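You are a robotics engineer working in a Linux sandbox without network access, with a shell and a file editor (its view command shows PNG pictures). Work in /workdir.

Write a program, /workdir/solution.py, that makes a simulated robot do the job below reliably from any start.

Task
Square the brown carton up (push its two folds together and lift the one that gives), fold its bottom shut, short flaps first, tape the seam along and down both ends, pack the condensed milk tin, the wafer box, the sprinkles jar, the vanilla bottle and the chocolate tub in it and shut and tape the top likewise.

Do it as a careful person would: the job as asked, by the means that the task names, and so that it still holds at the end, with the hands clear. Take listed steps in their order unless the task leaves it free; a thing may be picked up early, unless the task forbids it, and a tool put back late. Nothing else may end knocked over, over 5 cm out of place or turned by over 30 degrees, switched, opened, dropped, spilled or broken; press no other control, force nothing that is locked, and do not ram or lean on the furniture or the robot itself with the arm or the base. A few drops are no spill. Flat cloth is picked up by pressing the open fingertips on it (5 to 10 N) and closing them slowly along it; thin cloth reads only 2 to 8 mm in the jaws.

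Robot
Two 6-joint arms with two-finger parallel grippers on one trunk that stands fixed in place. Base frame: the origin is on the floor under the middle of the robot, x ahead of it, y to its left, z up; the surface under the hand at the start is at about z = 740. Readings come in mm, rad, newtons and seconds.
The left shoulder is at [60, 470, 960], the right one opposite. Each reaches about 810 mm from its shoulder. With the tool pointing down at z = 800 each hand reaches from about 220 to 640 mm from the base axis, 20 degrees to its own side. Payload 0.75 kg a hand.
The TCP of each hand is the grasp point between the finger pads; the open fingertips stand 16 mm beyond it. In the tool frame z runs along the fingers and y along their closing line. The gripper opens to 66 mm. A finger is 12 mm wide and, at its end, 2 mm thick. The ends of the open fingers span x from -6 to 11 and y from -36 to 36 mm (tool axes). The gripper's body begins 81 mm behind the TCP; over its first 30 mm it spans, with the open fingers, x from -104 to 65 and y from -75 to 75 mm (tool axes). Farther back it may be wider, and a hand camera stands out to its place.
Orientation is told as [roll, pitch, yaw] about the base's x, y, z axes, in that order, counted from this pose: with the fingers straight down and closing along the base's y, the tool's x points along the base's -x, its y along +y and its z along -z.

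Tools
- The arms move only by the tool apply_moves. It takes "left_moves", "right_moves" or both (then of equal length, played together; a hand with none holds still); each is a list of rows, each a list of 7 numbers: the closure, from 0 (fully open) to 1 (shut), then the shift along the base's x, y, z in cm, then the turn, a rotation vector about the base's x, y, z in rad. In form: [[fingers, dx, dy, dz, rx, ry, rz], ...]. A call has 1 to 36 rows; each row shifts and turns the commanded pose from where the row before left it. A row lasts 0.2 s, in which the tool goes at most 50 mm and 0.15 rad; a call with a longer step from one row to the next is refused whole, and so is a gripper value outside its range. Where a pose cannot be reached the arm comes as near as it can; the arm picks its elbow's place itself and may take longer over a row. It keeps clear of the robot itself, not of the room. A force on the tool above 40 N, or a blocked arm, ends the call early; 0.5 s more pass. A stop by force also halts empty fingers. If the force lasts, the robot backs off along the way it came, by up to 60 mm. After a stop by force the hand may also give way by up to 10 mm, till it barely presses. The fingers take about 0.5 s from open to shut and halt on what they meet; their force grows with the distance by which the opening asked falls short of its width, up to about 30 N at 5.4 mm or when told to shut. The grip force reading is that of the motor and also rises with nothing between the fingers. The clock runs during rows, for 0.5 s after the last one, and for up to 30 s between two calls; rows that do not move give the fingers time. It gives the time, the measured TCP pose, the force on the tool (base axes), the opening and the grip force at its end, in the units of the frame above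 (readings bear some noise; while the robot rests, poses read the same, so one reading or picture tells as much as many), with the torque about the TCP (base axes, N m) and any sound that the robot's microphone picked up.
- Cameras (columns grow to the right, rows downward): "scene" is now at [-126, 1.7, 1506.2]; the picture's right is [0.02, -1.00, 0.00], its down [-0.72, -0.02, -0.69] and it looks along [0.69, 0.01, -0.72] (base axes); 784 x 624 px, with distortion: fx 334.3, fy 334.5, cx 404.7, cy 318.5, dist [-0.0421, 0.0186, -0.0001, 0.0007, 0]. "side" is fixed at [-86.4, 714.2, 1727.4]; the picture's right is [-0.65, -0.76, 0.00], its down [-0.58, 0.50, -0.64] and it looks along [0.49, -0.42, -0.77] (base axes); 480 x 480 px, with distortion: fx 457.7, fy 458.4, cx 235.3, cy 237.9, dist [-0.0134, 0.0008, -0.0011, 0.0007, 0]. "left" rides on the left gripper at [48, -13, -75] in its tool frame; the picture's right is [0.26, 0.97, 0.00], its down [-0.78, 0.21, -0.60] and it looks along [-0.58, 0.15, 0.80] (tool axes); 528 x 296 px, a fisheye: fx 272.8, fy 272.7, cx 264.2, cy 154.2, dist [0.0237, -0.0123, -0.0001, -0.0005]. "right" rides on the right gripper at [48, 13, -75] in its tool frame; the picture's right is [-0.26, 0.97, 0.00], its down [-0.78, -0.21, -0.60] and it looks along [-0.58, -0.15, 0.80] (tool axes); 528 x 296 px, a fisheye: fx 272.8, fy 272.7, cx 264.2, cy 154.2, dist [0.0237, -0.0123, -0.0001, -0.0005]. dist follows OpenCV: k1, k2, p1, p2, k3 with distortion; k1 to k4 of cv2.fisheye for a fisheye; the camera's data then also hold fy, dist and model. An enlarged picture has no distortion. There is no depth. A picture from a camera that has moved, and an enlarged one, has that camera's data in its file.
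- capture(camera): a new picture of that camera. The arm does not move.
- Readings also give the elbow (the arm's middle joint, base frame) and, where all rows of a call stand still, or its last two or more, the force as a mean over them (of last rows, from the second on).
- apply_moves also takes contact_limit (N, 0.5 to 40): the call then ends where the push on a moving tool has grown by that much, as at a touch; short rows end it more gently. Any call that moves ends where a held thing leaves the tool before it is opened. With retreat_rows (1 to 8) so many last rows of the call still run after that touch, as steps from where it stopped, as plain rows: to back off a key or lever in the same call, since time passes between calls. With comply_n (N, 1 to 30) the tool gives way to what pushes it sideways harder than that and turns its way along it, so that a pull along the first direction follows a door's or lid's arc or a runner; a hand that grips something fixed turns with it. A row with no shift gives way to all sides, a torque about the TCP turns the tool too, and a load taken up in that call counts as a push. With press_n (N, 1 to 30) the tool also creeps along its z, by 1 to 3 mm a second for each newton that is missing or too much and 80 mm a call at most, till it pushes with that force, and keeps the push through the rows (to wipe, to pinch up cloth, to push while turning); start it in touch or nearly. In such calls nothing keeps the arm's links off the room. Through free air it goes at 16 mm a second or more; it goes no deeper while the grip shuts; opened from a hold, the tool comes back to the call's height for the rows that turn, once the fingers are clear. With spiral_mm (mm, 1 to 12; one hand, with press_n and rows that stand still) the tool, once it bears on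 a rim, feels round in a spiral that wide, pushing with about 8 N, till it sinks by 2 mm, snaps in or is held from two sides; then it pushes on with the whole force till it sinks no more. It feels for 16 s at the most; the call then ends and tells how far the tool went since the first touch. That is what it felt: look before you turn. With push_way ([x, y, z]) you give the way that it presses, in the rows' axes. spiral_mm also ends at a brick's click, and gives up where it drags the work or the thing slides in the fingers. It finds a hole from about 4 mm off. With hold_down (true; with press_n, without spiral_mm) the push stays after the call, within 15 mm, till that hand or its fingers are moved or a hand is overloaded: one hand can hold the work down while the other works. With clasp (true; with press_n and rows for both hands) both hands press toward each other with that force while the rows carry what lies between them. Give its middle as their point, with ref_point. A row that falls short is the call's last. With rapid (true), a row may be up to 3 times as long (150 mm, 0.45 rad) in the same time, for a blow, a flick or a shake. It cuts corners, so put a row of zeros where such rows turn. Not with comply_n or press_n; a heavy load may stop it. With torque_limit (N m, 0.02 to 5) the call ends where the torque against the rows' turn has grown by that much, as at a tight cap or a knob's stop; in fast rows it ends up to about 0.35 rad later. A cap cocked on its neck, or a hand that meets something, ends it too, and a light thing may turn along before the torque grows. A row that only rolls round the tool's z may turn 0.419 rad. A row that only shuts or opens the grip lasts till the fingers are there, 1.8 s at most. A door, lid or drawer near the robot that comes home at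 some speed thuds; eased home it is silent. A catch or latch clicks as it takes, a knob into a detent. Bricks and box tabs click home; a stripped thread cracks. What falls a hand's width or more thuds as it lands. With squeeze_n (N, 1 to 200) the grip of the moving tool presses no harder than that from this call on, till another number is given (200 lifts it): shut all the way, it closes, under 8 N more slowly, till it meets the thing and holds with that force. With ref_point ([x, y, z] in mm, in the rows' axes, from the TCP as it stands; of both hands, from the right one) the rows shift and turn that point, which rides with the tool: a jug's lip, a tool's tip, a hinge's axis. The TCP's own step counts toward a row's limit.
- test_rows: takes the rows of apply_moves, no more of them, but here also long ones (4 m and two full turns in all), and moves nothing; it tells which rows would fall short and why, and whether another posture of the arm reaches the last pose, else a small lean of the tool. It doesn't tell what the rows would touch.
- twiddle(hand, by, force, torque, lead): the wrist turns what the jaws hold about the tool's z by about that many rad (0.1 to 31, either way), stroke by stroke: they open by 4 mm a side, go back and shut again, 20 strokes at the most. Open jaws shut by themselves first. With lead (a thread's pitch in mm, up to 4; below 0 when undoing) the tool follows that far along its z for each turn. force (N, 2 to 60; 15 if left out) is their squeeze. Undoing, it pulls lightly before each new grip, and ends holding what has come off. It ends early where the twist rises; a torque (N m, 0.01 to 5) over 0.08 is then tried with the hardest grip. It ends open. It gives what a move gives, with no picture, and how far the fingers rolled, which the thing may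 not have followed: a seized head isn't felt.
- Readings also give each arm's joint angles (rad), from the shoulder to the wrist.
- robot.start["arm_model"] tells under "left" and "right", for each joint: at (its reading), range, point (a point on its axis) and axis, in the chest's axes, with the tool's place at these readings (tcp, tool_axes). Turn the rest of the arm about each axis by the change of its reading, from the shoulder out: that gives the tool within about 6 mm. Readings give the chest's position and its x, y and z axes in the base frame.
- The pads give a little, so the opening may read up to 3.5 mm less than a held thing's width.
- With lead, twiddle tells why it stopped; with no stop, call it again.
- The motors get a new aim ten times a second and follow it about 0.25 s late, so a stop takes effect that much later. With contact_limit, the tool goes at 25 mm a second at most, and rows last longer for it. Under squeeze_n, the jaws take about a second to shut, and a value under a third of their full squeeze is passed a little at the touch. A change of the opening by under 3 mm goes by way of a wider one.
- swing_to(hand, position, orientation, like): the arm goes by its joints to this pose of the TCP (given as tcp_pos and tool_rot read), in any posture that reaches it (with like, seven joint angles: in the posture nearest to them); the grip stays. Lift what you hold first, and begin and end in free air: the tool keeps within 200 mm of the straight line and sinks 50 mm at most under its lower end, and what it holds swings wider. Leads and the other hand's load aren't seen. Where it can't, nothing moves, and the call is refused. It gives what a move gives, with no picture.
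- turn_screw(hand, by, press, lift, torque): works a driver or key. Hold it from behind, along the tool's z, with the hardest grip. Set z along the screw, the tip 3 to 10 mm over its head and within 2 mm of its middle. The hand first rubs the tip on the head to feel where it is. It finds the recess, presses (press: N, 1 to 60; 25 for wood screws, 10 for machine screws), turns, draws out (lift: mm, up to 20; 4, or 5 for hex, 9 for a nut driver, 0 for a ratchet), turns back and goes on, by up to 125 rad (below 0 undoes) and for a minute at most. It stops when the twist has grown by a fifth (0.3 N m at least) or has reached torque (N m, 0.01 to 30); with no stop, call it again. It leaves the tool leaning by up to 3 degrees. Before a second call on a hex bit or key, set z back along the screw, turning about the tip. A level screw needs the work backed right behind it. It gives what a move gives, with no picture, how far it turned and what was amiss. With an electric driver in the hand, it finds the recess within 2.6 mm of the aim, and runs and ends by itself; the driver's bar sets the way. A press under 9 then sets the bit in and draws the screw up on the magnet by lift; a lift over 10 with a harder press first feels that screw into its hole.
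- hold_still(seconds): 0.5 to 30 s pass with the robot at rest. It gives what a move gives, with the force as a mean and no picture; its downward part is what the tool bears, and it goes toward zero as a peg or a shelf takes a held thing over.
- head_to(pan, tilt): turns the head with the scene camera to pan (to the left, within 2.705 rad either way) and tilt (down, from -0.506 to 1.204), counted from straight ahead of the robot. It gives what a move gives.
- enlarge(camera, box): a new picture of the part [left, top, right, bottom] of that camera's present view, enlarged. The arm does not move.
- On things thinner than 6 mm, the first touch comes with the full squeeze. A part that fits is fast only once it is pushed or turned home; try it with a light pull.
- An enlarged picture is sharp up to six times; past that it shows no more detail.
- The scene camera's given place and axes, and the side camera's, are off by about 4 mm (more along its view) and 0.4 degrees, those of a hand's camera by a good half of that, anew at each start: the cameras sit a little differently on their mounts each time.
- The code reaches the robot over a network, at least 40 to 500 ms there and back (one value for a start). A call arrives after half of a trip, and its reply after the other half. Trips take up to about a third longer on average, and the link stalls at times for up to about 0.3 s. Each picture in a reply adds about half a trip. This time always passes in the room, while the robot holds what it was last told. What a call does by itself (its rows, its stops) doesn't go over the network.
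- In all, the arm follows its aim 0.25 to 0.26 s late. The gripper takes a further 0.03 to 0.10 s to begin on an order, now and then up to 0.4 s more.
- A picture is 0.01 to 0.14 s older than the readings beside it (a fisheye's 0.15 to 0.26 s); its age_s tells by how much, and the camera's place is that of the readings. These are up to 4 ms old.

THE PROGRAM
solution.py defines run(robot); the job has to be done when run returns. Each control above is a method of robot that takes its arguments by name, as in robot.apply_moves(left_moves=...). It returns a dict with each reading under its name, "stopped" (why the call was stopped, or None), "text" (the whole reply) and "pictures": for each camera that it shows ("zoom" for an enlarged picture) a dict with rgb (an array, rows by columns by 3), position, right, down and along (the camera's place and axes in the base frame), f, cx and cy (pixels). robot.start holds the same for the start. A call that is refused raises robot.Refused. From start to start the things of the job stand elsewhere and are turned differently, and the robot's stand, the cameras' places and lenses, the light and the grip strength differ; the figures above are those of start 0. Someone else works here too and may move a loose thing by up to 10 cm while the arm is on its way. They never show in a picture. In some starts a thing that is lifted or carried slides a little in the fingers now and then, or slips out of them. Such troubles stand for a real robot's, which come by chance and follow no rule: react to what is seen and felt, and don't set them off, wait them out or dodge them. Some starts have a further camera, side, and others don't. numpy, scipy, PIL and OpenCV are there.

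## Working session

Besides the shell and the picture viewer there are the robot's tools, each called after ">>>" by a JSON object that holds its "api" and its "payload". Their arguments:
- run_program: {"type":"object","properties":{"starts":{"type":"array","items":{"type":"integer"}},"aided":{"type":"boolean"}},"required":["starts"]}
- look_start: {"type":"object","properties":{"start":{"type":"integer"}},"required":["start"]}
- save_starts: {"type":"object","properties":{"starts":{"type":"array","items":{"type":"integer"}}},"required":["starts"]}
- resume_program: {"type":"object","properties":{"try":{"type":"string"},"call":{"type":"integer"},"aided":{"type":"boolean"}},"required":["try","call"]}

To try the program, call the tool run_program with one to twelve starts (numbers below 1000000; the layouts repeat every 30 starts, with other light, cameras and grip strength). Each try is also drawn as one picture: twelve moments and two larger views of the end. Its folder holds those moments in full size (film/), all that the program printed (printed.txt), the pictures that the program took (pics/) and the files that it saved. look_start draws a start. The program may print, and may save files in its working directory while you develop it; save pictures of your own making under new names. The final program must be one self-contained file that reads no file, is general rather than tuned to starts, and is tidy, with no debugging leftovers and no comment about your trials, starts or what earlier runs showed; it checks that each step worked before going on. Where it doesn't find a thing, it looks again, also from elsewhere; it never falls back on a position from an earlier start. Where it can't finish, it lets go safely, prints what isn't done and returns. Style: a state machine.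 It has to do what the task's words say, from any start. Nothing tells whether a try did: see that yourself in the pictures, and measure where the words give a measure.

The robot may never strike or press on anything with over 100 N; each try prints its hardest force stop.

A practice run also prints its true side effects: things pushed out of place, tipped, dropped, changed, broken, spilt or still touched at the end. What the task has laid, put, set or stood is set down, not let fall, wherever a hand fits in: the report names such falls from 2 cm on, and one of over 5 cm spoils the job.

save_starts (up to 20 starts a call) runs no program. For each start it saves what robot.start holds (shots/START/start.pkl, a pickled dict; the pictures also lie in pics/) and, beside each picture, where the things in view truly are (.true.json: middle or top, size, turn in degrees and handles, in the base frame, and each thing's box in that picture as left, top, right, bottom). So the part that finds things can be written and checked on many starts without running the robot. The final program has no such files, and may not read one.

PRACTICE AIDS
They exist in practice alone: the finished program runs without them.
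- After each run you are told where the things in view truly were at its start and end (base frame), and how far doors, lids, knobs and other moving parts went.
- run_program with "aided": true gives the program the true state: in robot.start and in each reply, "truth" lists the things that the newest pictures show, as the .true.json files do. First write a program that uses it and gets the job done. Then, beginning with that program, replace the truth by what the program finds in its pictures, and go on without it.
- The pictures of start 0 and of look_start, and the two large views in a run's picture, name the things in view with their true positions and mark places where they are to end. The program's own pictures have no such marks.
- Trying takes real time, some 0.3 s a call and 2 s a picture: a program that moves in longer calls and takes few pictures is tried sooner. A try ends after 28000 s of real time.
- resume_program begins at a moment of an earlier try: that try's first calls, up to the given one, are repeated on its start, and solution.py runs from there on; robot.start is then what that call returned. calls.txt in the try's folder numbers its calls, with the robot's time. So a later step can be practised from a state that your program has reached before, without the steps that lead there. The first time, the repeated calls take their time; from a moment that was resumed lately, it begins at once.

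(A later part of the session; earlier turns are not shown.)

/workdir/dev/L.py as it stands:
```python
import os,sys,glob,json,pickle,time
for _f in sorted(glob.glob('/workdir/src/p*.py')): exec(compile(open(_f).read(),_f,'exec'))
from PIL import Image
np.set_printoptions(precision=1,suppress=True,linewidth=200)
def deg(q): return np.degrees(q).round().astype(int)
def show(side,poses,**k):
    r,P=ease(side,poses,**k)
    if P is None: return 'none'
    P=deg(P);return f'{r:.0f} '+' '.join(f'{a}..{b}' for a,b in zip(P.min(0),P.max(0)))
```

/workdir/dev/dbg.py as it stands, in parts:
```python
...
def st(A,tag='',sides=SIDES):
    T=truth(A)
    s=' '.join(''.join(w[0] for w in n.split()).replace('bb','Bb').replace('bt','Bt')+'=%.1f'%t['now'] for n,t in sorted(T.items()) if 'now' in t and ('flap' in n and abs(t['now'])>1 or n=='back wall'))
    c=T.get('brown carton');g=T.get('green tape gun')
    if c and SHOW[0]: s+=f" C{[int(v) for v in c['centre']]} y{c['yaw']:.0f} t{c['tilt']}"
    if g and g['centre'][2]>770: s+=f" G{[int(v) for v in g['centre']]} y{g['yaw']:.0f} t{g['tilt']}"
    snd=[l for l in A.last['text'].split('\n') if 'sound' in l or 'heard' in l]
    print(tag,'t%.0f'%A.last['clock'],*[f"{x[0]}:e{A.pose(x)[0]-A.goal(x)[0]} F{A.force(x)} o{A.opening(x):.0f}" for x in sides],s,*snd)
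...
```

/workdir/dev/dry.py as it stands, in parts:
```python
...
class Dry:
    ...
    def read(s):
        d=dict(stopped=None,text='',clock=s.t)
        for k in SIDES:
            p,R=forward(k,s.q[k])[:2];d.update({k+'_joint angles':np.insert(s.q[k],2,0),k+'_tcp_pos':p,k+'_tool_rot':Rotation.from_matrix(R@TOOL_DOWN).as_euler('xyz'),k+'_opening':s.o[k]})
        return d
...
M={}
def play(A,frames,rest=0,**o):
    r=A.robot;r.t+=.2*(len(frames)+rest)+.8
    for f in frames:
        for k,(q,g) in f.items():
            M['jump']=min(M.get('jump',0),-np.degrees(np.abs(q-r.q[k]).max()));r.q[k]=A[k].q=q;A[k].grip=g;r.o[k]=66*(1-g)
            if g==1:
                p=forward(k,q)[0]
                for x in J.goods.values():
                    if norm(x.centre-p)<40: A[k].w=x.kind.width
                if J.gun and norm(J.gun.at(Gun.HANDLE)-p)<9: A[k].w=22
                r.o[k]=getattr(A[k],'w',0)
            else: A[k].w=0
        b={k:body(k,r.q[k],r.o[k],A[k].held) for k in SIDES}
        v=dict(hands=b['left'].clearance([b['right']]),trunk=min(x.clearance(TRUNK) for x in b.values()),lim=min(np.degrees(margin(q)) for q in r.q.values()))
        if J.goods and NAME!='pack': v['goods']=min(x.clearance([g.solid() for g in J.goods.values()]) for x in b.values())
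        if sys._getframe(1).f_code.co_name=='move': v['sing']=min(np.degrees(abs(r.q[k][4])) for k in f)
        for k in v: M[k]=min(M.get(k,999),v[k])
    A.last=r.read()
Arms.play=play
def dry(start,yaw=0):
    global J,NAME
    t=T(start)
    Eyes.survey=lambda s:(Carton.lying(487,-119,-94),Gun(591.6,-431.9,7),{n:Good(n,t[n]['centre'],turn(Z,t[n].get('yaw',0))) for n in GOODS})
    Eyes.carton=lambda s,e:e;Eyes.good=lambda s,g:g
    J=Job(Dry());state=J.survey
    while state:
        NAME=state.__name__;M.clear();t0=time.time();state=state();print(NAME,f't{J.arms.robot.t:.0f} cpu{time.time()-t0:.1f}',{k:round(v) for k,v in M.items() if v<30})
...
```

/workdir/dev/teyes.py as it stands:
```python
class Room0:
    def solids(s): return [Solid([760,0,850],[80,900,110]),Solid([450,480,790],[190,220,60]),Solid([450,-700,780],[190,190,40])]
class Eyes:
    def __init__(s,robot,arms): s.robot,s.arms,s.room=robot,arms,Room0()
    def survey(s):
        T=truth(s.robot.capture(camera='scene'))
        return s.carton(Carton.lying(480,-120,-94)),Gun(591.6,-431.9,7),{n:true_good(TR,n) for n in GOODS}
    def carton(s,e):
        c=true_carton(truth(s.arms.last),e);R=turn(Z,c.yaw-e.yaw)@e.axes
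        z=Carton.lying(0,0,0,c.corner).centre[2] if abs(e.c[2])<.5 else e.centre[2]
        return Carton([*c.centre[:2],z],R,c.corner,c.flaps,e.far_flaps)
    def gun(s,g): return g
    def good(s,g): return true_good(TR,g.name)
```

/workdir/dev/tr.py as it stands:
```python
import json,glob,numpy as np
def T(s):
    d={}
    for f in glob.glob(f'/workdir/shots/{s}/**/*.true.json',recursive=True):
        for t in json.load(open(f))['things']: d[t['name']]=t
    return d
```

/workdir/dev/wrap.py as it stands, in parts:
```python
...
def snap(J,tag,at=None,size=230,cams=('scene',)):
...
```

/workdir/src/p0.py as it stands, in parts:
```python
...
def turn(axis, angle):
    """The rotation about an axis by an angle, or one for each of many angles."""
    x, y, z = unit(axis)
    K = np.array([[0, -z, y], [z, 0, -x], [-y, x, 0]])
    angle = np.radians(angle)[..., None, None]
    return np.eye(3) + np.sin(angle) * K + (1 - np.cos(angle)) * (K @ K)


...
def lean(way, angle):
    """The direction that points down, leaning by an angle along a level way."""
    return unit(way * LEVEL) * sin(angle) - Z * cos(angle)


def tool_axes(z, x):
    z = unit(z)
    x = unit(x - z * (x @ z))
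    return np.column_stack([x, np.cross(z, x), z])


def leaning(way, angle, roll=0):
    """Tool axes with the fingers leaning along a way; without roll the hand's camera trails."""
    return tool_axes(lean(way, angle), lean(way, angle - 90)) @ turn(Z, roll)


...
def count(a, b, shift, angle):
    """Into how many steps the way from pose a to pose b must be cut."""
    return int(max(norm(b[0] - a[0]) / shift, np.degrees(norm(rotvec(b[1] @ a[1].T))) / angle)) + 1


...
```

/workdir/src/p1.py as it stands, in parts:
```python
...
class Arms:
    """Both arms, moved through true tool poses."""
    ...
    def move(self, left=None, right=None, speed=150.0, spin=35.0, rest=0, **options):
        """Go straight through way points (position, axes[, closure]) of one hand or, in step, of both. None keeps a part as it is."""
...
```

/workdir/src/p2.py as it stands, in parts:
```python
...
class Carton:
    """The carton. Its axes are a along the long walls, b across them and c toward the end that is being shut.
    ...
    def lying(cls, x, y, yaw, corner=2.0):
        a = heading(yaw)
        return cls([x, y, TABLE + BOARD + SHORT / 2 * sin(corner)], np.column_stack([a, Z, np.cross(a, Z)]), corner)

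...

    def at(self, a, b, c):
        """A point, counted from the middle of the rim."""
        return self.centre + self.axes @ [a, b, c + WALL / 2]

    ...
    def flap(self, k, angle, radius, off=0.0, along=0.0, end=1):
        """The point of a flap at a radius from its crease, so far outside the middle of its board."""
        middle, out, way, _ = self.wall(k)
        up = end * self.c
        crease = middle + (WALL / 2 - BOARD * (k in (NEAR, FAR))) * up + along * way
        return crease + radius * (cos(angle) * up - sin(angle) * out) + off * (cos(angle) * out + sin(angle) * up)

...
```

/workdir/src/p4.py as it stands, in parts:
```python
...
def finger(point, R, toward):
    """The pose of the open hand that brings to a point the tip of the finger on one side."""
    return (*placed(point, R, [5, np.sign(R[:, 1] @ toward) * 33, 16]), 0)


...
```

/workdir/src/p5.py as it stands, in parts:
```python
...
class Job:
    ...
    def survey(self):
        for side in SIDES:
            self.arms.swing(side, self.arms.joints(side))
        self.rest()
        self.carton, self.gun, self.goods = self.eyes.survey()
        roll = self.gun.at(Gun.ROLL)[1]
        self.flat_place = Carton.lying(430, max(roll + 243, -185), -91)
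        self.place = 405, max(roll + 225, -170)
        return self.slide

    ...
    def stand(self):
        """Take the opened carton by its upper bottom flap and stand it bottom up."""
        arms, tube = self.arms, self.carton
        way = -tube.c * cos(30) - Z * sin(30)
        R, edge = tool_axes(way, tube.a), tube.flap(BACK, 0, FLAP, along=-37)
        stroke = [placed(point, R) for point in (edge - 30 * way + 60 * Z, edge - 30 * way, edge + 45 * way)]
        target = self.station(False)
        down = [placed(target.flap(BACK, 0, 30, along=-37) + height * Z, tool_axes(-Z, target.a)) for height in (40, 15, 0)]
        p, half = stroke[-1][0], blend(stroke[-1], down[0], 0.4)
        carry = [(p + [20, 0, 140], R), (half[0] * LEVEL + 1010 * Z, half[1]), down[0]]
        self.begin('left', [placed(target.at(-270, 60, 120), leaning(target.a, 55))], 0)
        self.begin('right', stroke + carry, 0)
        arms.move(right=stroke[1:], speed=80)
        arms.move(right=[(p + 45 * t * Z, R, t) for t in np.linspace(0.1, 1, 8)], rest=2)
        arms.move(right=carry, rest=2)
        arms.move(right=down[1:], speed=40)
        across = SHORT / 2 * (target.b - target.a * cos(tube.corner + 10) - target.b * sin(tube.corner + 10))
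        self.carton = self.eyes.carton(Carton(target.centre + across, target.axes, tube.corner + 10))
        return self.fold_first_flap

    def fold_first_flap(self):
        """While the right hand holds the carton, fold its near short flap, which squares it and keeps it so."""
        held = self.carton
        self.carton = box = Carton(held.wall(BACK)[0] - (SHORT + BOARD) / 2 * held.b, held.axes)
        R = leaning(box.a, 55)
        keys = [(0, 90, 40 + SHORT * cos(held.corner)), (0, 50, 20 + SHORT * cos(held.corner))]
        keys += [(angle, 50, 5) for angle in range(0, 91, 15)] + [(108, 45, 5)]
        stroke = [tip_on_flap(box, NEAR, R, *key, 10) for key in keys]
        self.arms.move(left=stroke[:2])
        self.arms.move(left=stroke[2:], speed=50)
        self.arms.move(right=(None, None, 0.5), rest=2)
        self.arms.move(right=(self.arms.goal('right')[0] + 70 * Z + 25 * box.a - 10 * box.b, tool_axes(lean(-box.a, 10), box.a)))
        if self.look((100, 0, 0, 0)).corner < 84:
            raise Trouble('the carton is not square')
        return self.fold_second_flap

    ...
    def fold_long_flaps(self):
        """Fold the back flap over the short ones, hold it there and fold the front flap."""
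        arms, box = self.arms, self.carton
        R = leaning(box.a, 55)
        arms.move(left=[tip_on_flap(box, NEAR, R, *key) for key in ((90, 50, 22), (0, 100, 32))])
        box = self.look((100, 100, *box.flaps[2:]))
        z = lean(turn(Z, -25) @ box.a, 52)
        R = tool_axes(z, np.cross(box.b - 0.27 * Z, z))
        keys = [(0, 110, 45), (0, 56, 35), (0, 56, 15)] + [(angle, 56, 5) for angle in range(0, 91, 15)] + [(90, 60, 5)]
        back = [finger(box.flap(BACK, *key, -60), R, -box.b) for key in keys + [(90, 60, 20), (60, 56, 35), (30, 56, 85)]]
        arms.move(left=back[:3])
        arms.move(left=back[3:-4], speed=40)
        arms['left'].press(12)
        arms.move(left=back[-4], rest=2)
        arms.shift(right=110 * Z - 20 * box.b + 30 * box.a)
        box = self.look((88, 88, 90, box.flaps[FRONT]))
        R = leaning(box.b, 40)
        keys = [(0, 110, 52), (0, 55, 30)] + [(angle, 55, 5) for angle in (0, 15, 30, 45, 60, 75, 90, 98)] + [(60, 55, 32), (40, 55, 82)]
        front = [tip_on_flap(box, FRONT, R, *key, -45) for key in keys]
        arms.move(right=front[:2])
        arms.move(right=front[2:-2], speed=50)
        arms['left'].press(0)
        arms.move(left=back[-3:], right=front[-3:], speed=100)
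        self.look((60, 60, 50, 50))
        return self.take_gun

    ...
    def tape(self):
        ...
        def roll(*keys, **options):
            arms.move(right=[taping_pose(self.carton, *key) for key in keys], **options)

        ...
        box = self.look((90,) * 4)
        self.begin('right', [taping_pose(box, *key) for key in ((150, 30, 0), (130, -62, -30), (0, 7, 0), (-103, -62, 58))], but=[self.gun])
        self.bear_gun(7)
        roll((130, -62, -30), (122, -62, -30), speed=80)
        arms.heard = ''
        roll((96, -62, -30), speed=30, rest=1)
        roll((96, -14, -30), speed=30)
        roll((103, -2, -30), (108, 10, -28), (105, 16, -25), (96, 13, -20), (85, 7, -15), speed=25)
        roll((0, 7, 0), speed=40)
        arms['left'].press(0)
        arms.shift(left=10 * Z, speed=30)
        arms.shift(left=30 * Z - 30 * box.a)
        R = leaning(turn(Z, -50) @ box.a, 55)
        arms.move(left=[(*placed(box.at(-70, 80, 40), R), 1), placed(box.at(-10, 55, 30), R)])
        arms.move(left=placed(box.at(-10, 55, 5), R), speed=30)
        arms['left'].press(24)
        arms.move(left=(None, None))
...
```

```bash
cd /workdir; sed -i 's/(edge - 30 \* way + 60 \* Z, edge - 30 \* way,/(edge - 10 * way + 60 * Z, edge - 5 * way,/; s/Carton.lying(430, max/Carton.lying(436, max/' src/p5.py
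sed -i 's/Solid(\[760,0,850\],\[80,900,110\]),Solid(\[450,480,790\],\[190,220,60\])/Solid([800,0,850],[80,900,110]),Solid([450,520,790],[150,220,60])/' dev/teyes.py; python3 dev/dry.py | tail -n +5 | sed -n '1p;19,40p'; dev/mk "teyes.py@SNAP=('stand','fold_long_flaps','put_gun_back','flip','raise_flaps')@VERB=('tape',)"
```

```text
stand t55 cpu0.1 {'jump': -19, 'trunk': -13, 'lim': 14}
pack t401 cpu0.4 {'jump': -9, 'lim': 11}
pack t419 cpu3.4 {'jump': -9, 'trunk': 13, 'lim': 4}
pack t445 cpu0.7 {'jump': -9, 'trunk': 16, 'lim': 14}
pack t445 cpu0.0 {}
raise_flaps t457 cpu0.1 {'jump': -9, 'lim': 22, 'sing': 18}
raise_flaps t473 cpu0.1 {'jump': -5, 'lim': 11, 'sing': 23}
raise_flaps t473 cpu0.0 {}
fold_short_flaps t485 cpu0.1 {'jump': -11, 'hands': 16, 'lim': 11, 'sing': 18}
fold_long_flaps t506 cpu0.0 {'jump': -38, 'hands': 1, 'lim': 28, 'sing': 4}
take_gun t517 cpu0.0 {'jump': -8, 'lim': 7, 'sing': 19}
tape t576 cpu0.2 {'jump': -35, 'hands': 0, 'lim': 13, 'sing': 14}
put_gun_back t587 cpu0.1 {'jump': -10, 'lim': 7, 'sing': 19}
finish t597 cpu0.1 {'jump': -7, 'lim': 19}
```

>>> {"api": "run_program", "payload": {"starts": [0], "aided": true}}

```text
start 0: the program ran to its end; ended at 70 s after 28 calls; force stops 1, the hardest at 40 N; side effects: kit box left bottom is still touched; kit box back bottom is still touched; kit box front bottom is still touched; picture: runs/047_start0/film.png
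truly, at the start (base frame, mm): brown carton middle [493.0, -44.0, 742.0], turned -94.0 degrees; condensed milk tin middle [359.0, 205.0, 773.0], turned -3.0 degrees; brown carton inside top [444.0, -40.0, 818.0], turned -94.0 degrees; wafer box middle [442.0, 154.0, 780.0], turned 74.0 degrees; sprinkles jar middle [618.0, 144.0, 777.0], turned -4.0 degrees; vanilla bottle middle [548.0, 143.0, 781.0], turned 172.0 degrees; chocolate tub middle [643.0, 233.0, 767.0], turned 63.0 degrees; brown carton left bottom flap middle [405.0, -12.0, 748.0], turned to 0.0 degrees (shut 90.0, open 0.0); brown carton front bottom flap middle [399.0, -37.0, 742.0], turned to 0.0 degrees (shut 90.0, open 0.0); brown carton back bottom flap middle [388.0, -186.0, 751.0], turned to 0.0 degrees (shut 90.0, open 0.0); brown carton left wall middle [495.0, -19.0, 748.0], turned to 2.0 degrees (shut 90.0, open 0.0); brown carton back wall middle [481.0, -193.0, 751.0], turned to 178.0 degrees (shut 90.0, open 0.0); brown carton left top flap middle [585.0, -26.0, 748.0], turned to 0.0 degrees (shut 90.0, open 0.0); brown carton front top flap middle [587.0, -51.0, 742.0], turned to 0.0 degrees (shut 90.0, open 0.0); brown carton back top flap middle [575.0, -201.0, 751.0], turned to 0.0 degrees (shut 90.0, open 0.0); yellow pudding basin middle [465.0, 510.0, 776.0], turned -90.0 degrees
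truly, at the end (base frame, mm): brown carton middle [382.0, -207.0, 871.0], turned -43.0 degrees; condensed milk tin middle [359.0, 205.0, 773.0], turned -3.0 degrees; brown carton inside top [434.0, -151.0, 921.0], turned -43.0 degrees; wafer box middle [442.0, 154.0, 780.0], turned 74.0 degrees; sprinkles jar middle [618.0, 144.0, 777.0], turned -4.0 degrees; vanilla bottle middle [548.0, 143.0, 781.0], turned 172.0 degrees; chocolate tub middle [643.0, 233.0, 767.0], turned 63.0 degrees; brown carton left bottom flap middle [384.0, -128.0, 961.0], turned to 9.0 degrees (shut 90.0, open 0.0); brown carton back bottom flap middle [531.0, -178.0, 965.0], turned to 1.5 degrees (shut 90.0, open 0.0); brown carton front bottom flap middle [380.0, -209.0, 965.0], turned to -3.4 degrees (shut 90.0, open 0.0); brown carton left wall middle [383.0, -122.0, 871.0], turned to 53.3 degrees (shut 90.0, open 0.0); brown carton back wall middle [532.0, -178.0, 871.0], turned to 126.7 degrees (shut 90.0, open 0.0); brown carton right bottom flap middle [530.0, -264.0, 961.0], turned to -1.5 degrees (shut 90.0, open 0.0); brown carton right wall middle [530.0, -263.0, 871.0], turned to 53.3 degrees (shut 90.0, open 0.0); brown carton left top flap middle [383.0, -121.0, 782.0], turned to -1.4 degrees (shut 90.0, open 0.0); brown carton back top flap middle [531.0, -179.0, 778.0], turned to 2.2 degrees (shut 90.0, open 0.0)
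truly, parts that move: brown carton left bottom flap turns from 90 (shut) to 0 (open) degrees: 0 at the start, 0 to 11.2 on the way, 9 at the end; brown carton front bottom flap turns from 90 (shut) to 0 (open) degrees: 0 at the start, -3.4 to 0.3 on the way, -3.4 at the end; brown carton back bottom flap turns from 90 (shut) to 0 (open) degrees: 0 at the start, -10.2 to 4.9 on the way, 1.5 at the end; brown carton left wall turns from 90 (shut) to 0 (open) degrees: 2 at the start, 2 to 93.6 on the way, 53.3 at the end; brown carton back wall turns from 90 (shut) to 0 (open) degrees: 178 at the start, 86.4 to 178 on the way, 126.7 at the end; brown carton left top flap turns from 90 (shut) to 0 (open) degrees: 0 at the start, -1.4 to 0 on the way, -1.4 at the end; brown carton front top flap turns from 90 (shut) to 0 (open) degrees: 0 at the start, 0 to 2.5 on the way, 1.7 at the end; brown carton back top flap turns from 90 (shut) to 0 (open) degrees: 0 at the start, 0 to 2.2 on the way, 2.2 at the end
```

```bash
cd /workdir; dev/last 4 390
```

```text
/workdir/runs/047_start0
0 survey t8 cpu0 C[485 -119 746] y-96.1 th2 f[0 0 0 0]
1 slide t22 cpu0 C[442 -138 746] y-90.6 th2 f[0 0 0 0]
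2 slide t22 cpu0 C[442 -138 746] y-90.6 th2 f[0 0 0 0]
3 square t43 cpu0 C[452 -144 789] y-88.8 th38 f[1 0 0 0]
4 stand t62 cpu0 C[399 -112 875] y-45.9 th38 f[1 0 5 0] t4
fold_first_flap y", line 1164, in _lp
 try: _play(A,frames,*a,**k)
 ~~~~~^^^^^^^^^^^^^^^^^
 File "solution.py", line 339, in play
 raise Trouble(why)
<run_path>.Trouble: stopped in row 27 (left hand): the force on the tool passed its limit at 40 N (the readings are from after the stop); the commanded pose is now the measured one
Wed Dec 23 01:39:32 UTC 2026
```

View /workdir/v/a.jpg

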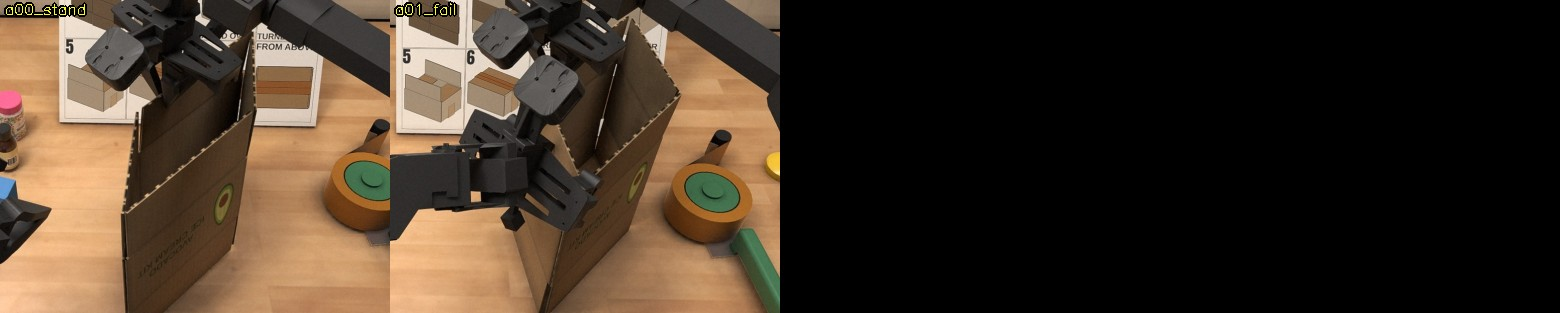

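```bash
cd /workdir; cat > dev/ed.py <<'E'
import glob
def sub(a,b,n=1):
    hit=[f for f in glob.glob('/workdir/src/p*.py') if a in open(f).read()]
    assert len(hit)==1,(hit,a);s=open(hit[0]).read();assert n==0 or s.count(a)==n,(s.count(a),a);open(hit[0],'w').write(s.replace(a,b))
def between(a,b,new):
    hit=[f for f in glob.glob('/workdir/src/p*.py') if a in open(f).read()]
    assert len(hit)==1,(hit,a);s=open(hit[0]).read();assert s.count(a)==1,a;i=s.index(a);j=s.index(b,i+1) if b else len(s);open(hit[0],'w').write(s[:i]+new+s[j:])
E
python3 - <<'E'
exec(open('dev/ed.py').read())
between("        held = self.carton\n","        self.arms.move(left=stroke[:2])","""        held = self.carton
        shapes = [held.sheared(corner) for corner in np.linspace(held.corner, 90, 7)]
        self.carton = box = shapes[-1]
        keys = [(shapes[0], 0, 100, 35), (shapes[0], 0, 45, 25)] + [(shape, 0, 45, 4) for shape in shapes]
        keys += [(box, angle, 50, 5) for angle in range(15, 91, 15)] + [(box, 108, 45, 5)]
        stroke = [finger(shape.flap(NEAR, *key, -25), leaning(box.a, 55), -box.b) for shape, *key in keys]
""")
between("        across = SHORT / 2 * (target.b","        return self.fold_first_flap","        self.carton = self.eyes.carton(target.sheared(tube.corner))\n")
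sub("    def at(self, a, b, c):",'''    def sheared(self, corner):
        """The carton with another angle between its walls, its back wall staying in place."""
        shift = SHORT / 2 * (self.a * (cos(self.corner) - cos(corner)) + self.b * (sin(self.corner) - sin(corner)))
        return Carton(self.centre + shift, self.axes, corner, self.flaps, self.far_flaps)

    def at(self, a, b, c):''')
E
dev/mk "teyes.py@SNAP=('fold_long_flaps','put_gun_back','flip','raise_flaps')@VERB=('tape','fold_first_flap')" 47 5
```

```text
047_start0 m05_fold_first_flap_61.8.pkl ['24', '61.8', 's']
```

>>> {"api": "resume_program", "payload": {"try": "047_start0", "call": 24, "aided": true}}

```text
start 0: the program ran to its end; ended at 74 s after 6 calls; force stops 0; side effects: none; picture: runs/048_start0/film.png
truly, at the start (base frame, mm): brown carton middle [493.0, -44.0, 742.0], turned -94.0 degrees; condensed milk tin middle [359.0, 205.0, 773.0], turned -3.0 degrees; brown carton inside top [444.0, -40.0, 818.0], turned -94.0 degrees; wafer box middle [442.0, 154.0, 780.0], turned 74.0 degrees; sprinkles jar middle [618.0, 144.0, 777.0], turned -4.0 degrees; vanilla bottle middle [548.0, 143.0, 781.0], turned 172.0 degrees; chocolate tub middle [643.0, 233.0, 767.0], turned 63.0 degrees; brown carton left bottom flap middle [405.0, -12.0, 748.0], turned to 0.0 degrees (shut 90.0, open 0.0); brown carton front bottom flap middle [399.0, -37.0, 742.0], turned to 0.0 degrees (shut 90.0, open 0.0); brown carton back bottom flap middle [388.0, -186.0, 751.0], turned to 0.0 degrees (shut 90.0, open 0.0); brown carton left wall middle [495.0, -19.0, 748.0], turned to 2.0 degrees (shut 90.0, open 0.0); brown carton back wall middle [481.0, -193.0, 751.0], turned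 to 178.0 degrees (shut 90.0, open 0.0); brown carton left top flap middle [585.0, -26.0, 748.0], turned to 0.0 degrees (shut 90.0, open 0.0); brown carton front top flap middle [587.0, -51.0, 742.0], turned to 0.0 degrees (shut 90.0, open 0.0); brown carton back top flap middle [575.0, -201.0, 751.0], turned to 0.0 degrees (shut 90.0, open 0.0); yellow pudding basin middle [465.0, 510.0, 776.0], turned -90.0 degrees
truly, at the end (base frame, mm): brown carton middle [467.0, -232.0, 871.0], turned -7.0 degrees; condensed milk tin middle [359.0, 205.0, 773.0], turned -3.0 degrees; brown carton inside top [476.0, -156.0, 921.0], turned -7.0 degrees; wafer box middle [442.0, 154.0, 780.0], turned 74.0 degrees; sprinkles jar middle [618.0, 144.0, 777.0], turned -4.0 degrees; vanilla bottle middle [548.0, 143.0, 781.0], turned 172.0 degrees; chocolate tub middle [643.0, 233.0, 767.0], turned 63.0 degrees; brown carton left bottom flap middle [391.0, -147.0, 961.0], turned to -1.4 degrees (shut 90.0, open 0.0); brown carton left wall middle [391.0, -147.0, 871.0], turned to 76.9 degrees (shut 90.0, open 0.0); brown carton back bottom flap middle [518.0, -89.0, 965.0], turned to 1.5 degrees (shut 90.0, open 0.0); brown carton front bottom flap middle [467.0, -232.0, 965.0], turned to 0.3 degrees (shut 90.0, open 0.0); brown carton left top flap middle [391.0, -147.0, 782.0], turned to -1.3 degrees (shut 90.0, open 0.0); brown carton back wall middle [518.0, -88.0, 871.0], turned to 103.1 degrees (shut 90.0, open 0.0); brown carton right bottom flap middle [594.0, -173.0, 961.0], turned to -1.3 degrees (shut 90.0, open 0.0); brown carton front top flap middle [467.0, -231.0, 778.0], turned to 1.1 degrees (shut 90.0, open 0.0); brown carton back top flap middle [518.0, -88.0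, 778.0], turned to 1.2 degrees (shut 90.0, open 0.0)
truly, parts that move: brown carton left bottom flap turns from 90 (shut) to 0 (open) degrees: 0 at the start, -4.3 to 11.2 on the way, -1.4 at the end; brown carton front bottom flap turns from 90 (shut) to 0 (open) degrees: 0 at the start, 0 to 0.3 on the way, 0.3 at the end; brown carton back bottom flap turns from 90 (shut) to 0 (open) degrees: 0 at the start, -10.2 to 4.9 on the way, 1.5 at the end; brown carton left wall turns from 90 (shut) to 0 (open) degrees: 2 at the start, 2 to 124.9 on the way, 76.9 at the end; brown carton back wall turns from 90 (shut) to 0 (open) degrees: 178 at the start, 55.1 to 178 on the way, 103.1 at the end; brown carton left top flap turns from 90 (shut) to 0 (open) degrees: 0 at the start, -1.4 to 0 on the way, -1.3 at the end; brown carton front top flap turns from 90 (shut) to 0 (open) degrees: 0 at the start, 0 to 2.5 on the way, 1.1 at the end; brown carton back top flap turns from 90 (shut) to 0 (open) degrees: 0 at the start, 0 to 4.9 on the way, 1.2 at the end
```

```bash
cd /workdir; dev/last 4 390
```

```text
/workdir/runs/048_start0
 l:e[0 0 -2] o66 C[399 -112 875] y-45.9 th38 f[1 0 5 0] t4
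 l:e[-6 -4 0] o66 C[467 -195 873] y-44.0 th125 f[1 0 2 0]
 r:e[2 -3 17] o34 C[492 -156 872] y-10.3 th81 f[-4 0 2 0]
 r:e[1 0 -2] o34 C[492 -160 871] y-6.8 th77 f[-1 0 2 0]
fold_first_flap Traceback (most recent call last):
 File "solution.py", line 1186, in run
 t0=time.process_time();state=state();T=truth(J.arms.last)
 ~~~~~^^
 File "solution.py", line 840, in fold_first_flap
 raise Trouble('the carton is not square')
<run_path>.Trouble: the carton is not square
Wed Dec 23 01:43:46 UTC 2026
```

View /workdir/v/a.jpg

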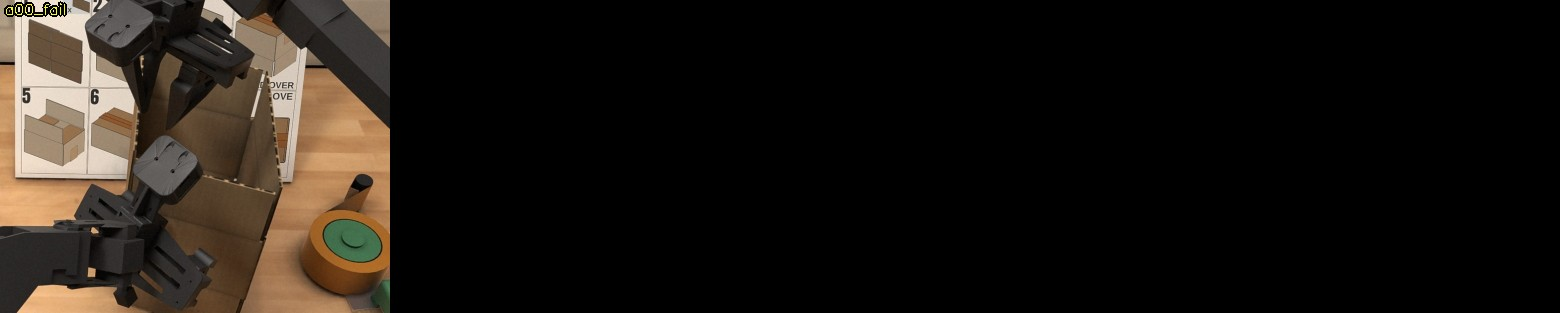

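```bash
cd /workdir; cat > dev/steps.py <<'E'
_move=Arms.move
STEP=();SNAPAT=()
def _sm(A,left=None,right=None,**k):
    w=left if isinstance(left,list) else right if isinstance(right,list) else None
    if CUR[0] not in STEP or w is None: return _move(A,left,right,**k)
    g=lambda x,i:x[min(i,len(x)-1)] if isinstance(x,list) else x
    for i in range(len(w)):
        _move(A,g(left,i),g(right,i),**k);SN[0]+=1
        if SN[0] in SNAPAT: snap(CUR[1],f's{SN[0]}',size=170,cams=('side',))
SN=[0];Arms.move=_sm
E
dev/mk "teyes.py@steps.py@VERB=STEP=('fold_first_flap',)@SNAPAT=(4,9,12)@STOP=('fold_second_flap',)" 47 5
```

```text
047_start0 m05_fold_first_flap_61.8.pkl ['24', '61.8', 's']
```

>>> {"api": "resume_program", "payload": {"try": "047_start0", "call": 24, "aided": true}}

```text
start 0: the program ran to its end; ended at 85 s after 22 calls; force stops 0; side effects: none; picture: runs/049_start0/film.png
truly, at the start (base frame, mm): brown carton middle [493.0, -44.0, 742.0], turned -94.0 degrees; condensed milk tin middle [359.0, 205.0, 773.0], turned -3.0 degrees; brown carton inside top [444.0, -40.0, 818.0], turned -94.0 degrees; wafer box middle [442.0, 154.0, 780.0], turned 74.0 degrees; sprinkles jar middle [618.0, 144.0, 777.0], turned -4.0 degrees; vanilla bottle middle [548.0, 143.0, 781.0], turned 172.0 degrees; chocolate tub middle [643.0, 233.0, 767.0], turned 63.0 degrees; brown carton left bottom flap middle [405.0, -12.0, 748.0], turned to 0.0 degrees (shut 90.0, open 0.0); brown carton front bottom flap middle [399.0, -37.0, 742.0], turned to 0.0 degrees (shut 90.0, open 0.0); brown carton back bottom flap middle [388.0, -186.0, 751.0], turned to 0.0 degrees (shut 90.0, open 0.0); brown carton left wall middle [495.0, -19.0, 748.0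], turned to 2.0 degrees (shut 90.0, open 0.0); brown carton back wall middle [481.0, -193.0, 751.0], turned to 178.0 degrees (shut 90.0, open 0.0); brown carton left top flap middle [585.0, -26.0, 748.0], turned to 0.0 degrees (shut 90.0, open 0.0); brown carton front top flap middle [587.0, -51.0, 742.0], turned to 0.0 degrees (shut 90.0, open 0.0); brown carton back top flap middle [575.0, -201.0, 751.0], turned to 0.0 degrees (shut 90.0, open 0.0); yellow pudding basin middle [465.0, 510.0, 776.0], turned -90.0 degrees
truly, at the end (base frame, mm): brown carton middle [468.0, -238.0, 871.0], turned -13.0 degrees; condensed milk tin middle [359.0, 205.0, 773.0], turned -3.0 degrees; brown carton inside top [485.0, -164.0, 921.0], turned -13.0 degrees; wafer box middle [442.0, 154.0, 780.0], turned 74.0 degrees; sprinkles jar middle [618.0, 144.0, 777.0], turned -4.0 degrees; vanilla bottle middle [548.0, 143.0, 781.0], turned 172.0 degrees; chocolate tub middle [643.0, 233.0, 767.0], turned 63.0 degrees; brown carton left bottom flap middle [392.0, -142.0, 961.0], turned to -1.3 degrees (shut 90.0, open 0.0); brown carton left wall middle [393.0, -142.0, 871.0], turned to 84.2 degrees (shut 90.0, open 0.0); brown carton back bottom flap middle [516.0, -94.0, 965.0], turned to 1.5 degrees (shut 90.0, open 0.0); brown carton left top flap middle [392.0, -142.0, 782.0], turned to -1.3 degrees (shut 90.0, open 0.0); brown carton front bottom flap middle [468.0, -238.0, 965.0], turned to 0.3 degrees (shut 90.0, open 0.0); brown carton back wall middle [517.0, -93.0, 871.0], turned to 95.8 degrees (shut 90.0, open 0.0); brown carton right bottom flap middle [592.0, -189.0, 961.0], turned to -1.4 degrees (shut 90.0, open 0.0); brown carton front top flap middle [468.0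, -238.0, 778.0], turned to 1.0 degrees (shut 90.0, open 0.0); brown carton back top flap middle [516.0, -93.0, 778.0], turned to 1.2 degrees (shut 90.0, open 0.0)
truly, parts that move: brown carton left bottom flap turns from 90 (shut) to 0 (open) degrees: 0 at the start, -4.2 to 2.9 on the way, -1.3 at the end; brown carton front bottom flap turns from 90 (shut) to 0 (open) degrees: 0 at the start, 0 to 0.3 on the way, 0.3 at the end; brown carton back bottom flap turns from 90 (shut) to 0 (open) degrees: 0 at the start, 0 to 4.9 on the way, 1.5 at the end; brown carton left wall turns from 90 (shut) to 0 (open) degrees: 2 at the start, 2 to 129 on the way, 84.2 at the end; brown carton back wall turns from 90 (shut) to 0 (open) degrees: 178 at the start, 51 to 178 on the way, 95.8 at the end; brown carton left top flap turns from 90 (shut) to 0 (open) degrees: 0 at the start, -1.4 to 0 on the way, -1.3 at the end; brown carton front top flap turns from 90 (shut) to 0 (open) degrees: 0 at the start, 0 to 1.3 on the way, 1 at the end; brown carton back top flap turns from 90 (shut) to 0 (open) degrees: 0 at the start, 0 to 4.3 on the way, 1.2 at the end
```

```bash
cd /workdir; dev/last 4 390
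```

```text
/workdir/runs/049_start0
 l:e[-1 0 1] o66 C[399 -112 875] y-45.8 th38 f[1 -2 5 0] t4
 l:e[-1 -2 -1] o66 C[399 -112 875] y-45.8 th38 f[1 -2 5 0] t4
 l:e[0 0 1] o66 C[399 -123 876] y-45.2 th47 f[1 -2 5 0] t4
 l:e[1 0 -1] o66 C[400 -132 876] y-45.0 th54 f[1 -2 5 0] t4
 l:e[1 0 0] o66 C[403 -140 876] y-44.6 th60 f[2 -2 5 0] t3
 l:e[1 1 0] o66 C[406 -148 876] y-44.2 th66 f[2 -2 4 0] t3
 l:e[0 1 0] o66 C[410 -156 876] y-43.7 th72 f[3 -2 4 0] t3
 l:e[0 1 -1] o66 C[415 -163 876] y-43.5 th79 f[3 -2 4 0] t3
 l:e[-1 1 -2] o66 C[422 -170 876] y-43.0 th85 f[3 -2 3 0] t2
 l:e[-2 1 -5] o66 C[434 -180 875] y-42.8 th95 f[2 -2 3 0]
 l:e[-1 1 -2] o66 C[451 -189 875] y-42.3 th108 f[2 -2 2 0]
 l:e[-3 -1 -1] o66 C[462 -194 874] y-43.0 th118 f[1 -1 2 0]
 l:e[-7 -4 0] o66 C[466 -196 874] y-43.3 th122 f[1 -1 2 0]
 l:e[-6 -3 1] o66 C[471 -197 874] y-43.6 th126 f[1 -1 2 0]
 l:e[-6 -5 0] o66 C[474 -197 874] y-43.6 th129 f[1 -1 2 0]
 l:e[-3 -3 0] o66 C[471 -195 874] y-44.2 th128 f[1 -1 2 0]
 r:e[2 -3 16] o34 C[491 -162 872] y-15.9 th88 f[-4 -1 2 0]
 r:e[0 1 -1] o34 C[492 -165 871] y-13.0 th84 f[-1 -1 2 0]
0 fold_first_flap t85 cpu1 C[492 -165 871] y-13.0 th84 f[-1 -1 2 0]
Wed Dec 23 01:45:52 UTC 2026
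```

View /workdir/v/a.jpg

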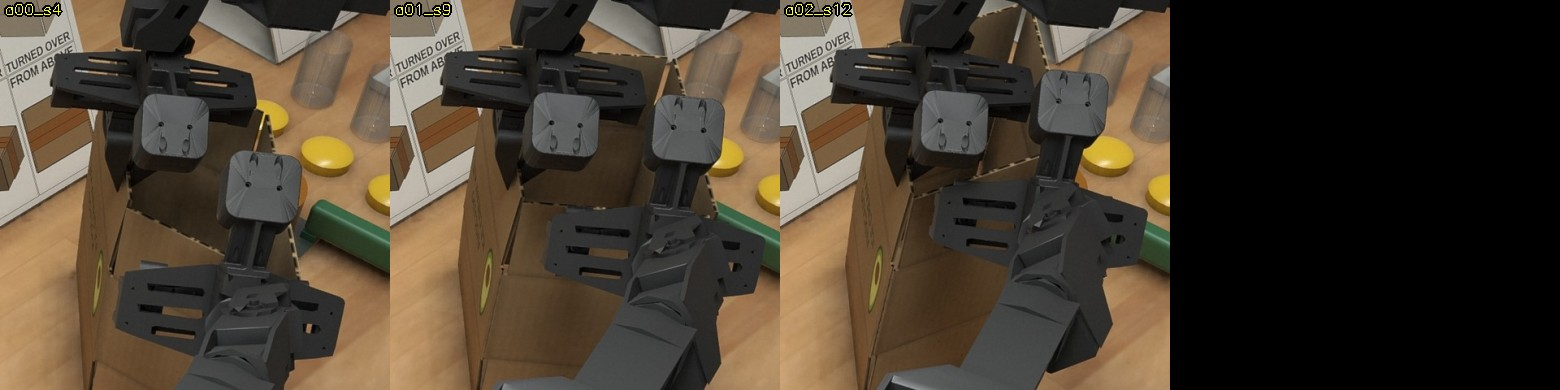

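```bash
cd /workdir; python3 - <<'E'
exec(open('dev/ed.py').read())
between("        keys = [(shapes[0], 0, 100, 35)","        self.arms.move(left=stroke[:2])","""        keys = [(shapes[0], 0, 100, 35, -10), (shapes[0], 0, 55, 25, -10)] + [(shape, 0, 55, 4, -10) for shape in shapes]
        keys += [(box, angle, 58 - angle / 9, 5, np.interp(angle, [20, 65], [-10, -33])) for angle in (10, 20, 30, 45, 60, 75, 90, 108)]
        stroke = [finger(shape.flap(NEAR, *key), leaning(box.a, 55), -box.b) for shape, *key in keys]
""")
sub("tool_axes(way, tube.a), tube","tool_axes(way, -tube.a), tube")
sub("tool_axes(-Z, target.a))","tool_axes(-Z, -target.a))")
sub("tool_axes(lean(-box.a, 10), box.a)))","tool_axes(lean(-box.a, 10), -box.a)))")
s=open('dev/dry.py').read().replace("for k in v: M[k]=min(M.get(k,999),v[k])","""for k in v:
            if v[k]<M.get(k,999): M[k]=v[k];W[k]=f"{sys._getframe(2).f_lineno}:{[id(x) for x in frames].index(id(f))}/{len(frames)}\"""").replace("M={}","M={};W={}").replace("{k:round(v) for k,v in M.items() if v<30}","*[f'{k}{v:.0f}@{W.get(k)}' for k,v in M.items() if v<(12 if k!='jump' else -20)]")
open('dev/dry.py','w').write(s)
E
python3 dev/dry.py | grep @
```

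```text
Traceback (most recent call last):
  File "/workdir/dev/dry.py", line 42, in <module>
    if __name__=='__main__': dry(0)
                             ~~~^^^
  File "/workdir/dev/dry.py", line 41, in dry
    NAME=state.__name__;M.clear();t0=time.time();state=state();print(NAME,f't{J.arms.robot.t:.0f} cpu{time.time()-t0:.1f}',*[f'{k}{v:.0f}@{W.get(k)}' for k,v in M.items() if v<(12 if k!='jump' else -20)])
                                                       ~~~~~^^
  File "/workdir/src/p5.py", line 119, in stand
    self.begin('right', stroke + carry, 0)
    ~~~~~~~~~~^^^^^^^^^^^^^^^^^^^^^^^^^^^^
  File "/workdir/src/p5.py", line 37, in begin
    raise Trouble(f'the {side} arm cannot follow its stroke')
Trouble: the right arm cannot follow its stroke
```

```bash
cd /workdir; python3 - <<'E'
exec(open('dev/ed.py').read())
sub("tool_axes(way, -tube.a), tube","tool_axes(way, tube.a) @ turn(Y, -20), tube")
sub("tool_axes(-Z, -target.a))","leaning(-target.a, 20))")
sub("tool_axes(lean(-box.a, 10), -box.a)))","leaning(-box.a, 15)))")
sub("along=-37","along=-42",2)
E
python3 dev/dry.py | grep @
```

```text
stand t55 cpu0.1 jump-28@None trunk-14@120:3/8
fold_first_flap t66 cpu0.0 lim10@138:2/3
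fold_long_flaps t94 cpu0.0 hands1@160:1/6
take_gun t107 cpu0.0 lim7@205:7/8
tape t166 cpu0.2 jump-22@None hands-0@218:7/8
put_gun_back t178 cpu0.1 lim7@257:0/1
flip t210 cpu0.1 trunk2@272:0/4
pack t284 cpu0.4 lim9@369:0/1
pack t299 cpu0.3 lim10@38:0/11
pack t322 cpu0.1 lim10@38:0/11
pack t339 cpu1.3 lim11@356:0/1
pack t380 cpu1.3 lim9@355:4/5
pack t402 cpu0.3 lim11@38:4/19
pack t420 cpu2.5 lim4@355:4/5
raise_flaps t474 cpu0.1 lim11@407:25/26
fold_short_flaps t486 cpu0.1 lim11@55:0/4
fold_long_flaps t507 cpu0.0 jump-38@None hands1@160:1/6 sing4@176:15/16
take_gun t518 cpu0.0 lim7@205:7/8
tape t577 cpu0.2 jump-35@None hands-0@218:7/8
put_gun_back t588 cpu0.0 lim7@257:0/1
```

```bash
cd /workdir; python3 - <<'E'
exec(open('dev/ed.py').read())
sub("-tube.c * cos(30) - Z * sin(30)","-tube.c * cos(38) - Z * sin(38)")
sub("p + 45 * t * Z","p + 55 * t * Z")
sub("Carton.lying(436, max","Carton.lying(442, max")
sub("R = leaning(box.b, 40)","R = leaning(turn(Z, 20) @ box.b, 33)")
sub("roll((0, 7, 0), speed=40)","roll((12, 7, -3), speed=40)")
E
python3 dev/dry.py | grep @ | grep -v 'pack\|gun';  dev/mk "teyes.py@SNAP=('fold_long_flaps','put_gun_back','flip','raise_flaps')@VERB=('tape','fold_first_flap')"
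```

```text
Traceback (most recent call last):
  File "/workdir/dev/dry.py", line 42, in <module>
    if __name__=='__main__': dry(0)
                             ~~~^^^
  File "/workdir/dev/dry.py", line 41, in dry
    NAME=state.__name__;M.clear();t0=time.time();state=state();print(NAME,f't{J.arms.robot.t:.0f} cpu{time.time()-t0:.1f}',*[f'{k}{v:.0f}@{W.get(k)}' for k,v in M.items() if v<(12 if k!='jump' else -20)])
                                                       ~~~~~^^
  File "/workdir/src/p5.py", line 119, in stand
    self.begin('right', stroke + carry, 0)
    ~~~~~~~~~~^^^^^^^^^^^^^^^^^^^^^^^^^^^^
  File "/workdir/src/p5.py", line 37, in begin
    raise Trouble(f'the {side} arm cannot follow its stroke')
Trouble: the right arm cannot follow its stroke
```

>>> {"api": "run_program", "payload": {"starts": [0], "aided": true}}

```text
start 0: the program ran to its end; ended at 47 s after 20 calls; force stops 0; side effects: none; picture: runs/050_start0/film.png
truly, at the start (base frame, mm): brown carton middle [493.0, -44.0, 742.0], turned -94.0 degrees; condensed milk tin middle [359.0, 205.0, 773.0], turned -3.0 degrees; brown carton inside top [444.0, -40.0, 818.0], turned -94.0 degrees; wafer box middle [442.0, 154.0, 780.0], turned 74.0 degrees; sprinkles jar middle [618.0, 144.0, 777.0], turned -4.0 degrees; vanilla bottle middle [548.0, 143.0, 781.0], turned 172.0 degrees; chocolate tub middle [643.0, 233.0, 767.0], turned 63.0 degrees; brown carton left bottom flap middle [405.0, -12.0, 748.0], turned to 0.0 degrees (shut 90.0, open 0.0); brown carton front bottom flap middle [399.0, -37.0, 742.0], turned to 0.0 degrees (shut 90.0, open 0.0); brown carton back bottom flap middle [388.0, -186.0, 751.0], turned to 0.0 degrees (shut 90.0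, open 0.0); brown carton left wall middle [495.0, -19.0, 748.0], turned to 2.0 degrees (shut 90.0, open 0.0); brown carton back wall middle [481.0, -193.0, 751.0], turned to 178.0 degrees (shut 90.0, open 0.0); brown carton left top flap middle [585.0, -26.0, 748.0], turned to 0.0 degrees (shut 90.0, open 0.0); brown carton front top flap middle [587.0, -51.0, 742.0], turned to 0.0 degrees (shut 90.0, open 0.0); brown carton back top flap middle [575.0, -201.0, 751.0], turned to 0.0 degrees (shut 90.0, open 0.0); yellow pudding basin middle [465.0, 510.0, 776.0], turned -90.0 degrees
truly, at the end (base frame, mm): brown carton middle [457.0, -85.0, 742.0], turned -89.0 degrees; condensed milk tin middle [359.0, 205.0, 773.0], turned -3.0 degrees; brown carton inside top [408.0, -85.0, 818.0], turned -89.0 degrees; wafer box middle [442.0, 154.0, 780.0], turned 74.0 degrees; sprinkles jar middle [618.0, 144.0, 777.0], turned -4.0 degrees; vanilla bottle middle [548.0, 143.0, 781.0], turned 172.0 degrees; chocolate tub middle [643.0, 233.0, 767.0], turned 63.0 degrees; brown carton back bottom flap middle [365.0, -205.0, 837.0], turned to -0.0 degrees (shut 90.0, open 0.0); brown carton back wall middle [459.0, -204.0, 837.0], turned to 142.6 degrees (shut 90.0, open 0.0); brown carton right bottom flap middle [370.0, -247.0, 787.0], turned to -1.5 degrees (shut 90.0, open 0.0); brown carton right wall middle [460.0, -246.0, 788.0], turned to 37.4 degrees (shut 90.0, open 0.0); green tape gun middle [445.0, -399.0, 769.0], turned 7.0 degrees; brown carton back top flap middle [553.0, -202.0, 837.0], turned to 0.0 degrees (shut 90.0, open 0.0); brown carton right top flap middle [550.0, -244.0, 788.0], turned to -0.0 degrees (shut 90.0, open 0.0); push pop lid middle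 [398.0, -536.0, 749.0], turned -90.0 degrees; push pop lid middle [485.0, -536.0, 749.0], turned -90.0 degrees
truly, parts that move: brown carton left bottom flap turns from 90 (shut) to 0 (open) degrees: 0 at the start, 0 to 10.9 on the way, 0.8 at the end; brown carton front bottom flap turns from 90 (shut) to 0 (open) degrees: 0 at the start, 0 to 0.4 on the way, 0.4 at the end; brown carton back bottom flap turns from 90 (shut) to 0 (open) degrees: 0 at the start, 0 to 0 on the way, -0 at the end; brown carton left wall turns from 90 (shut) to 0 (open) degrees: 2 at the start, 2 to 93.5 on the way, 37.4 at the end; brown carton back wall turns from 90 (shut) to 0 (open) degrees: 178 at the start, 86.5 to 178 on the way, 142.6 at the end; brown carton left top flap turns from 90 (shut) to 0 (open) degrees: 0 at the start, 0 to 0 on the way, 0 at the end; brown carton front top flap turns from 90 (shut) to 0 (open) degrees: 0 at the start, 0 to 0.2 on the way, 0.2 at the end; brown carton back top flap turns from 90 (shut) to 0 (open) degrees: 0 at the start, 0 to 0 on the way, 0 at the end
```

```bash
cd /workdir; dev/last 4 390
```

```text
/workdir/runs/050_start0
0 survey t8 cpu0 C[485 -119 746] y-96.1 th2 f[0 0 0 0]
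1 slide t22 cpu0 C[447 -138 746] y-90.8 th2 f[0 0 0 0]
2 slide t22 cpu0 C[447 -138 746] y-90.8 th2 f[0 0 0 0]
3 square t44 cpu0 C[458 -144 790] y-89.2 th37 f[1 0 0 0]
stand ~~~~~^^
 File "solution.py", line 819, in stand
 self.begin('right', stroke + carry, 0)
 ~~~~~~~~~~^^^^^^^^^^^^^^^^^^^^^^^^^^^^
 File "solution.py", line 737, in begin
 raise Trouble(f'the {side} arm cannot follow its stroke')
<run_path>.Trouble: the right arm cannot follow its stroke
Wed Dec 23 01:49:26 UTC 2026
```

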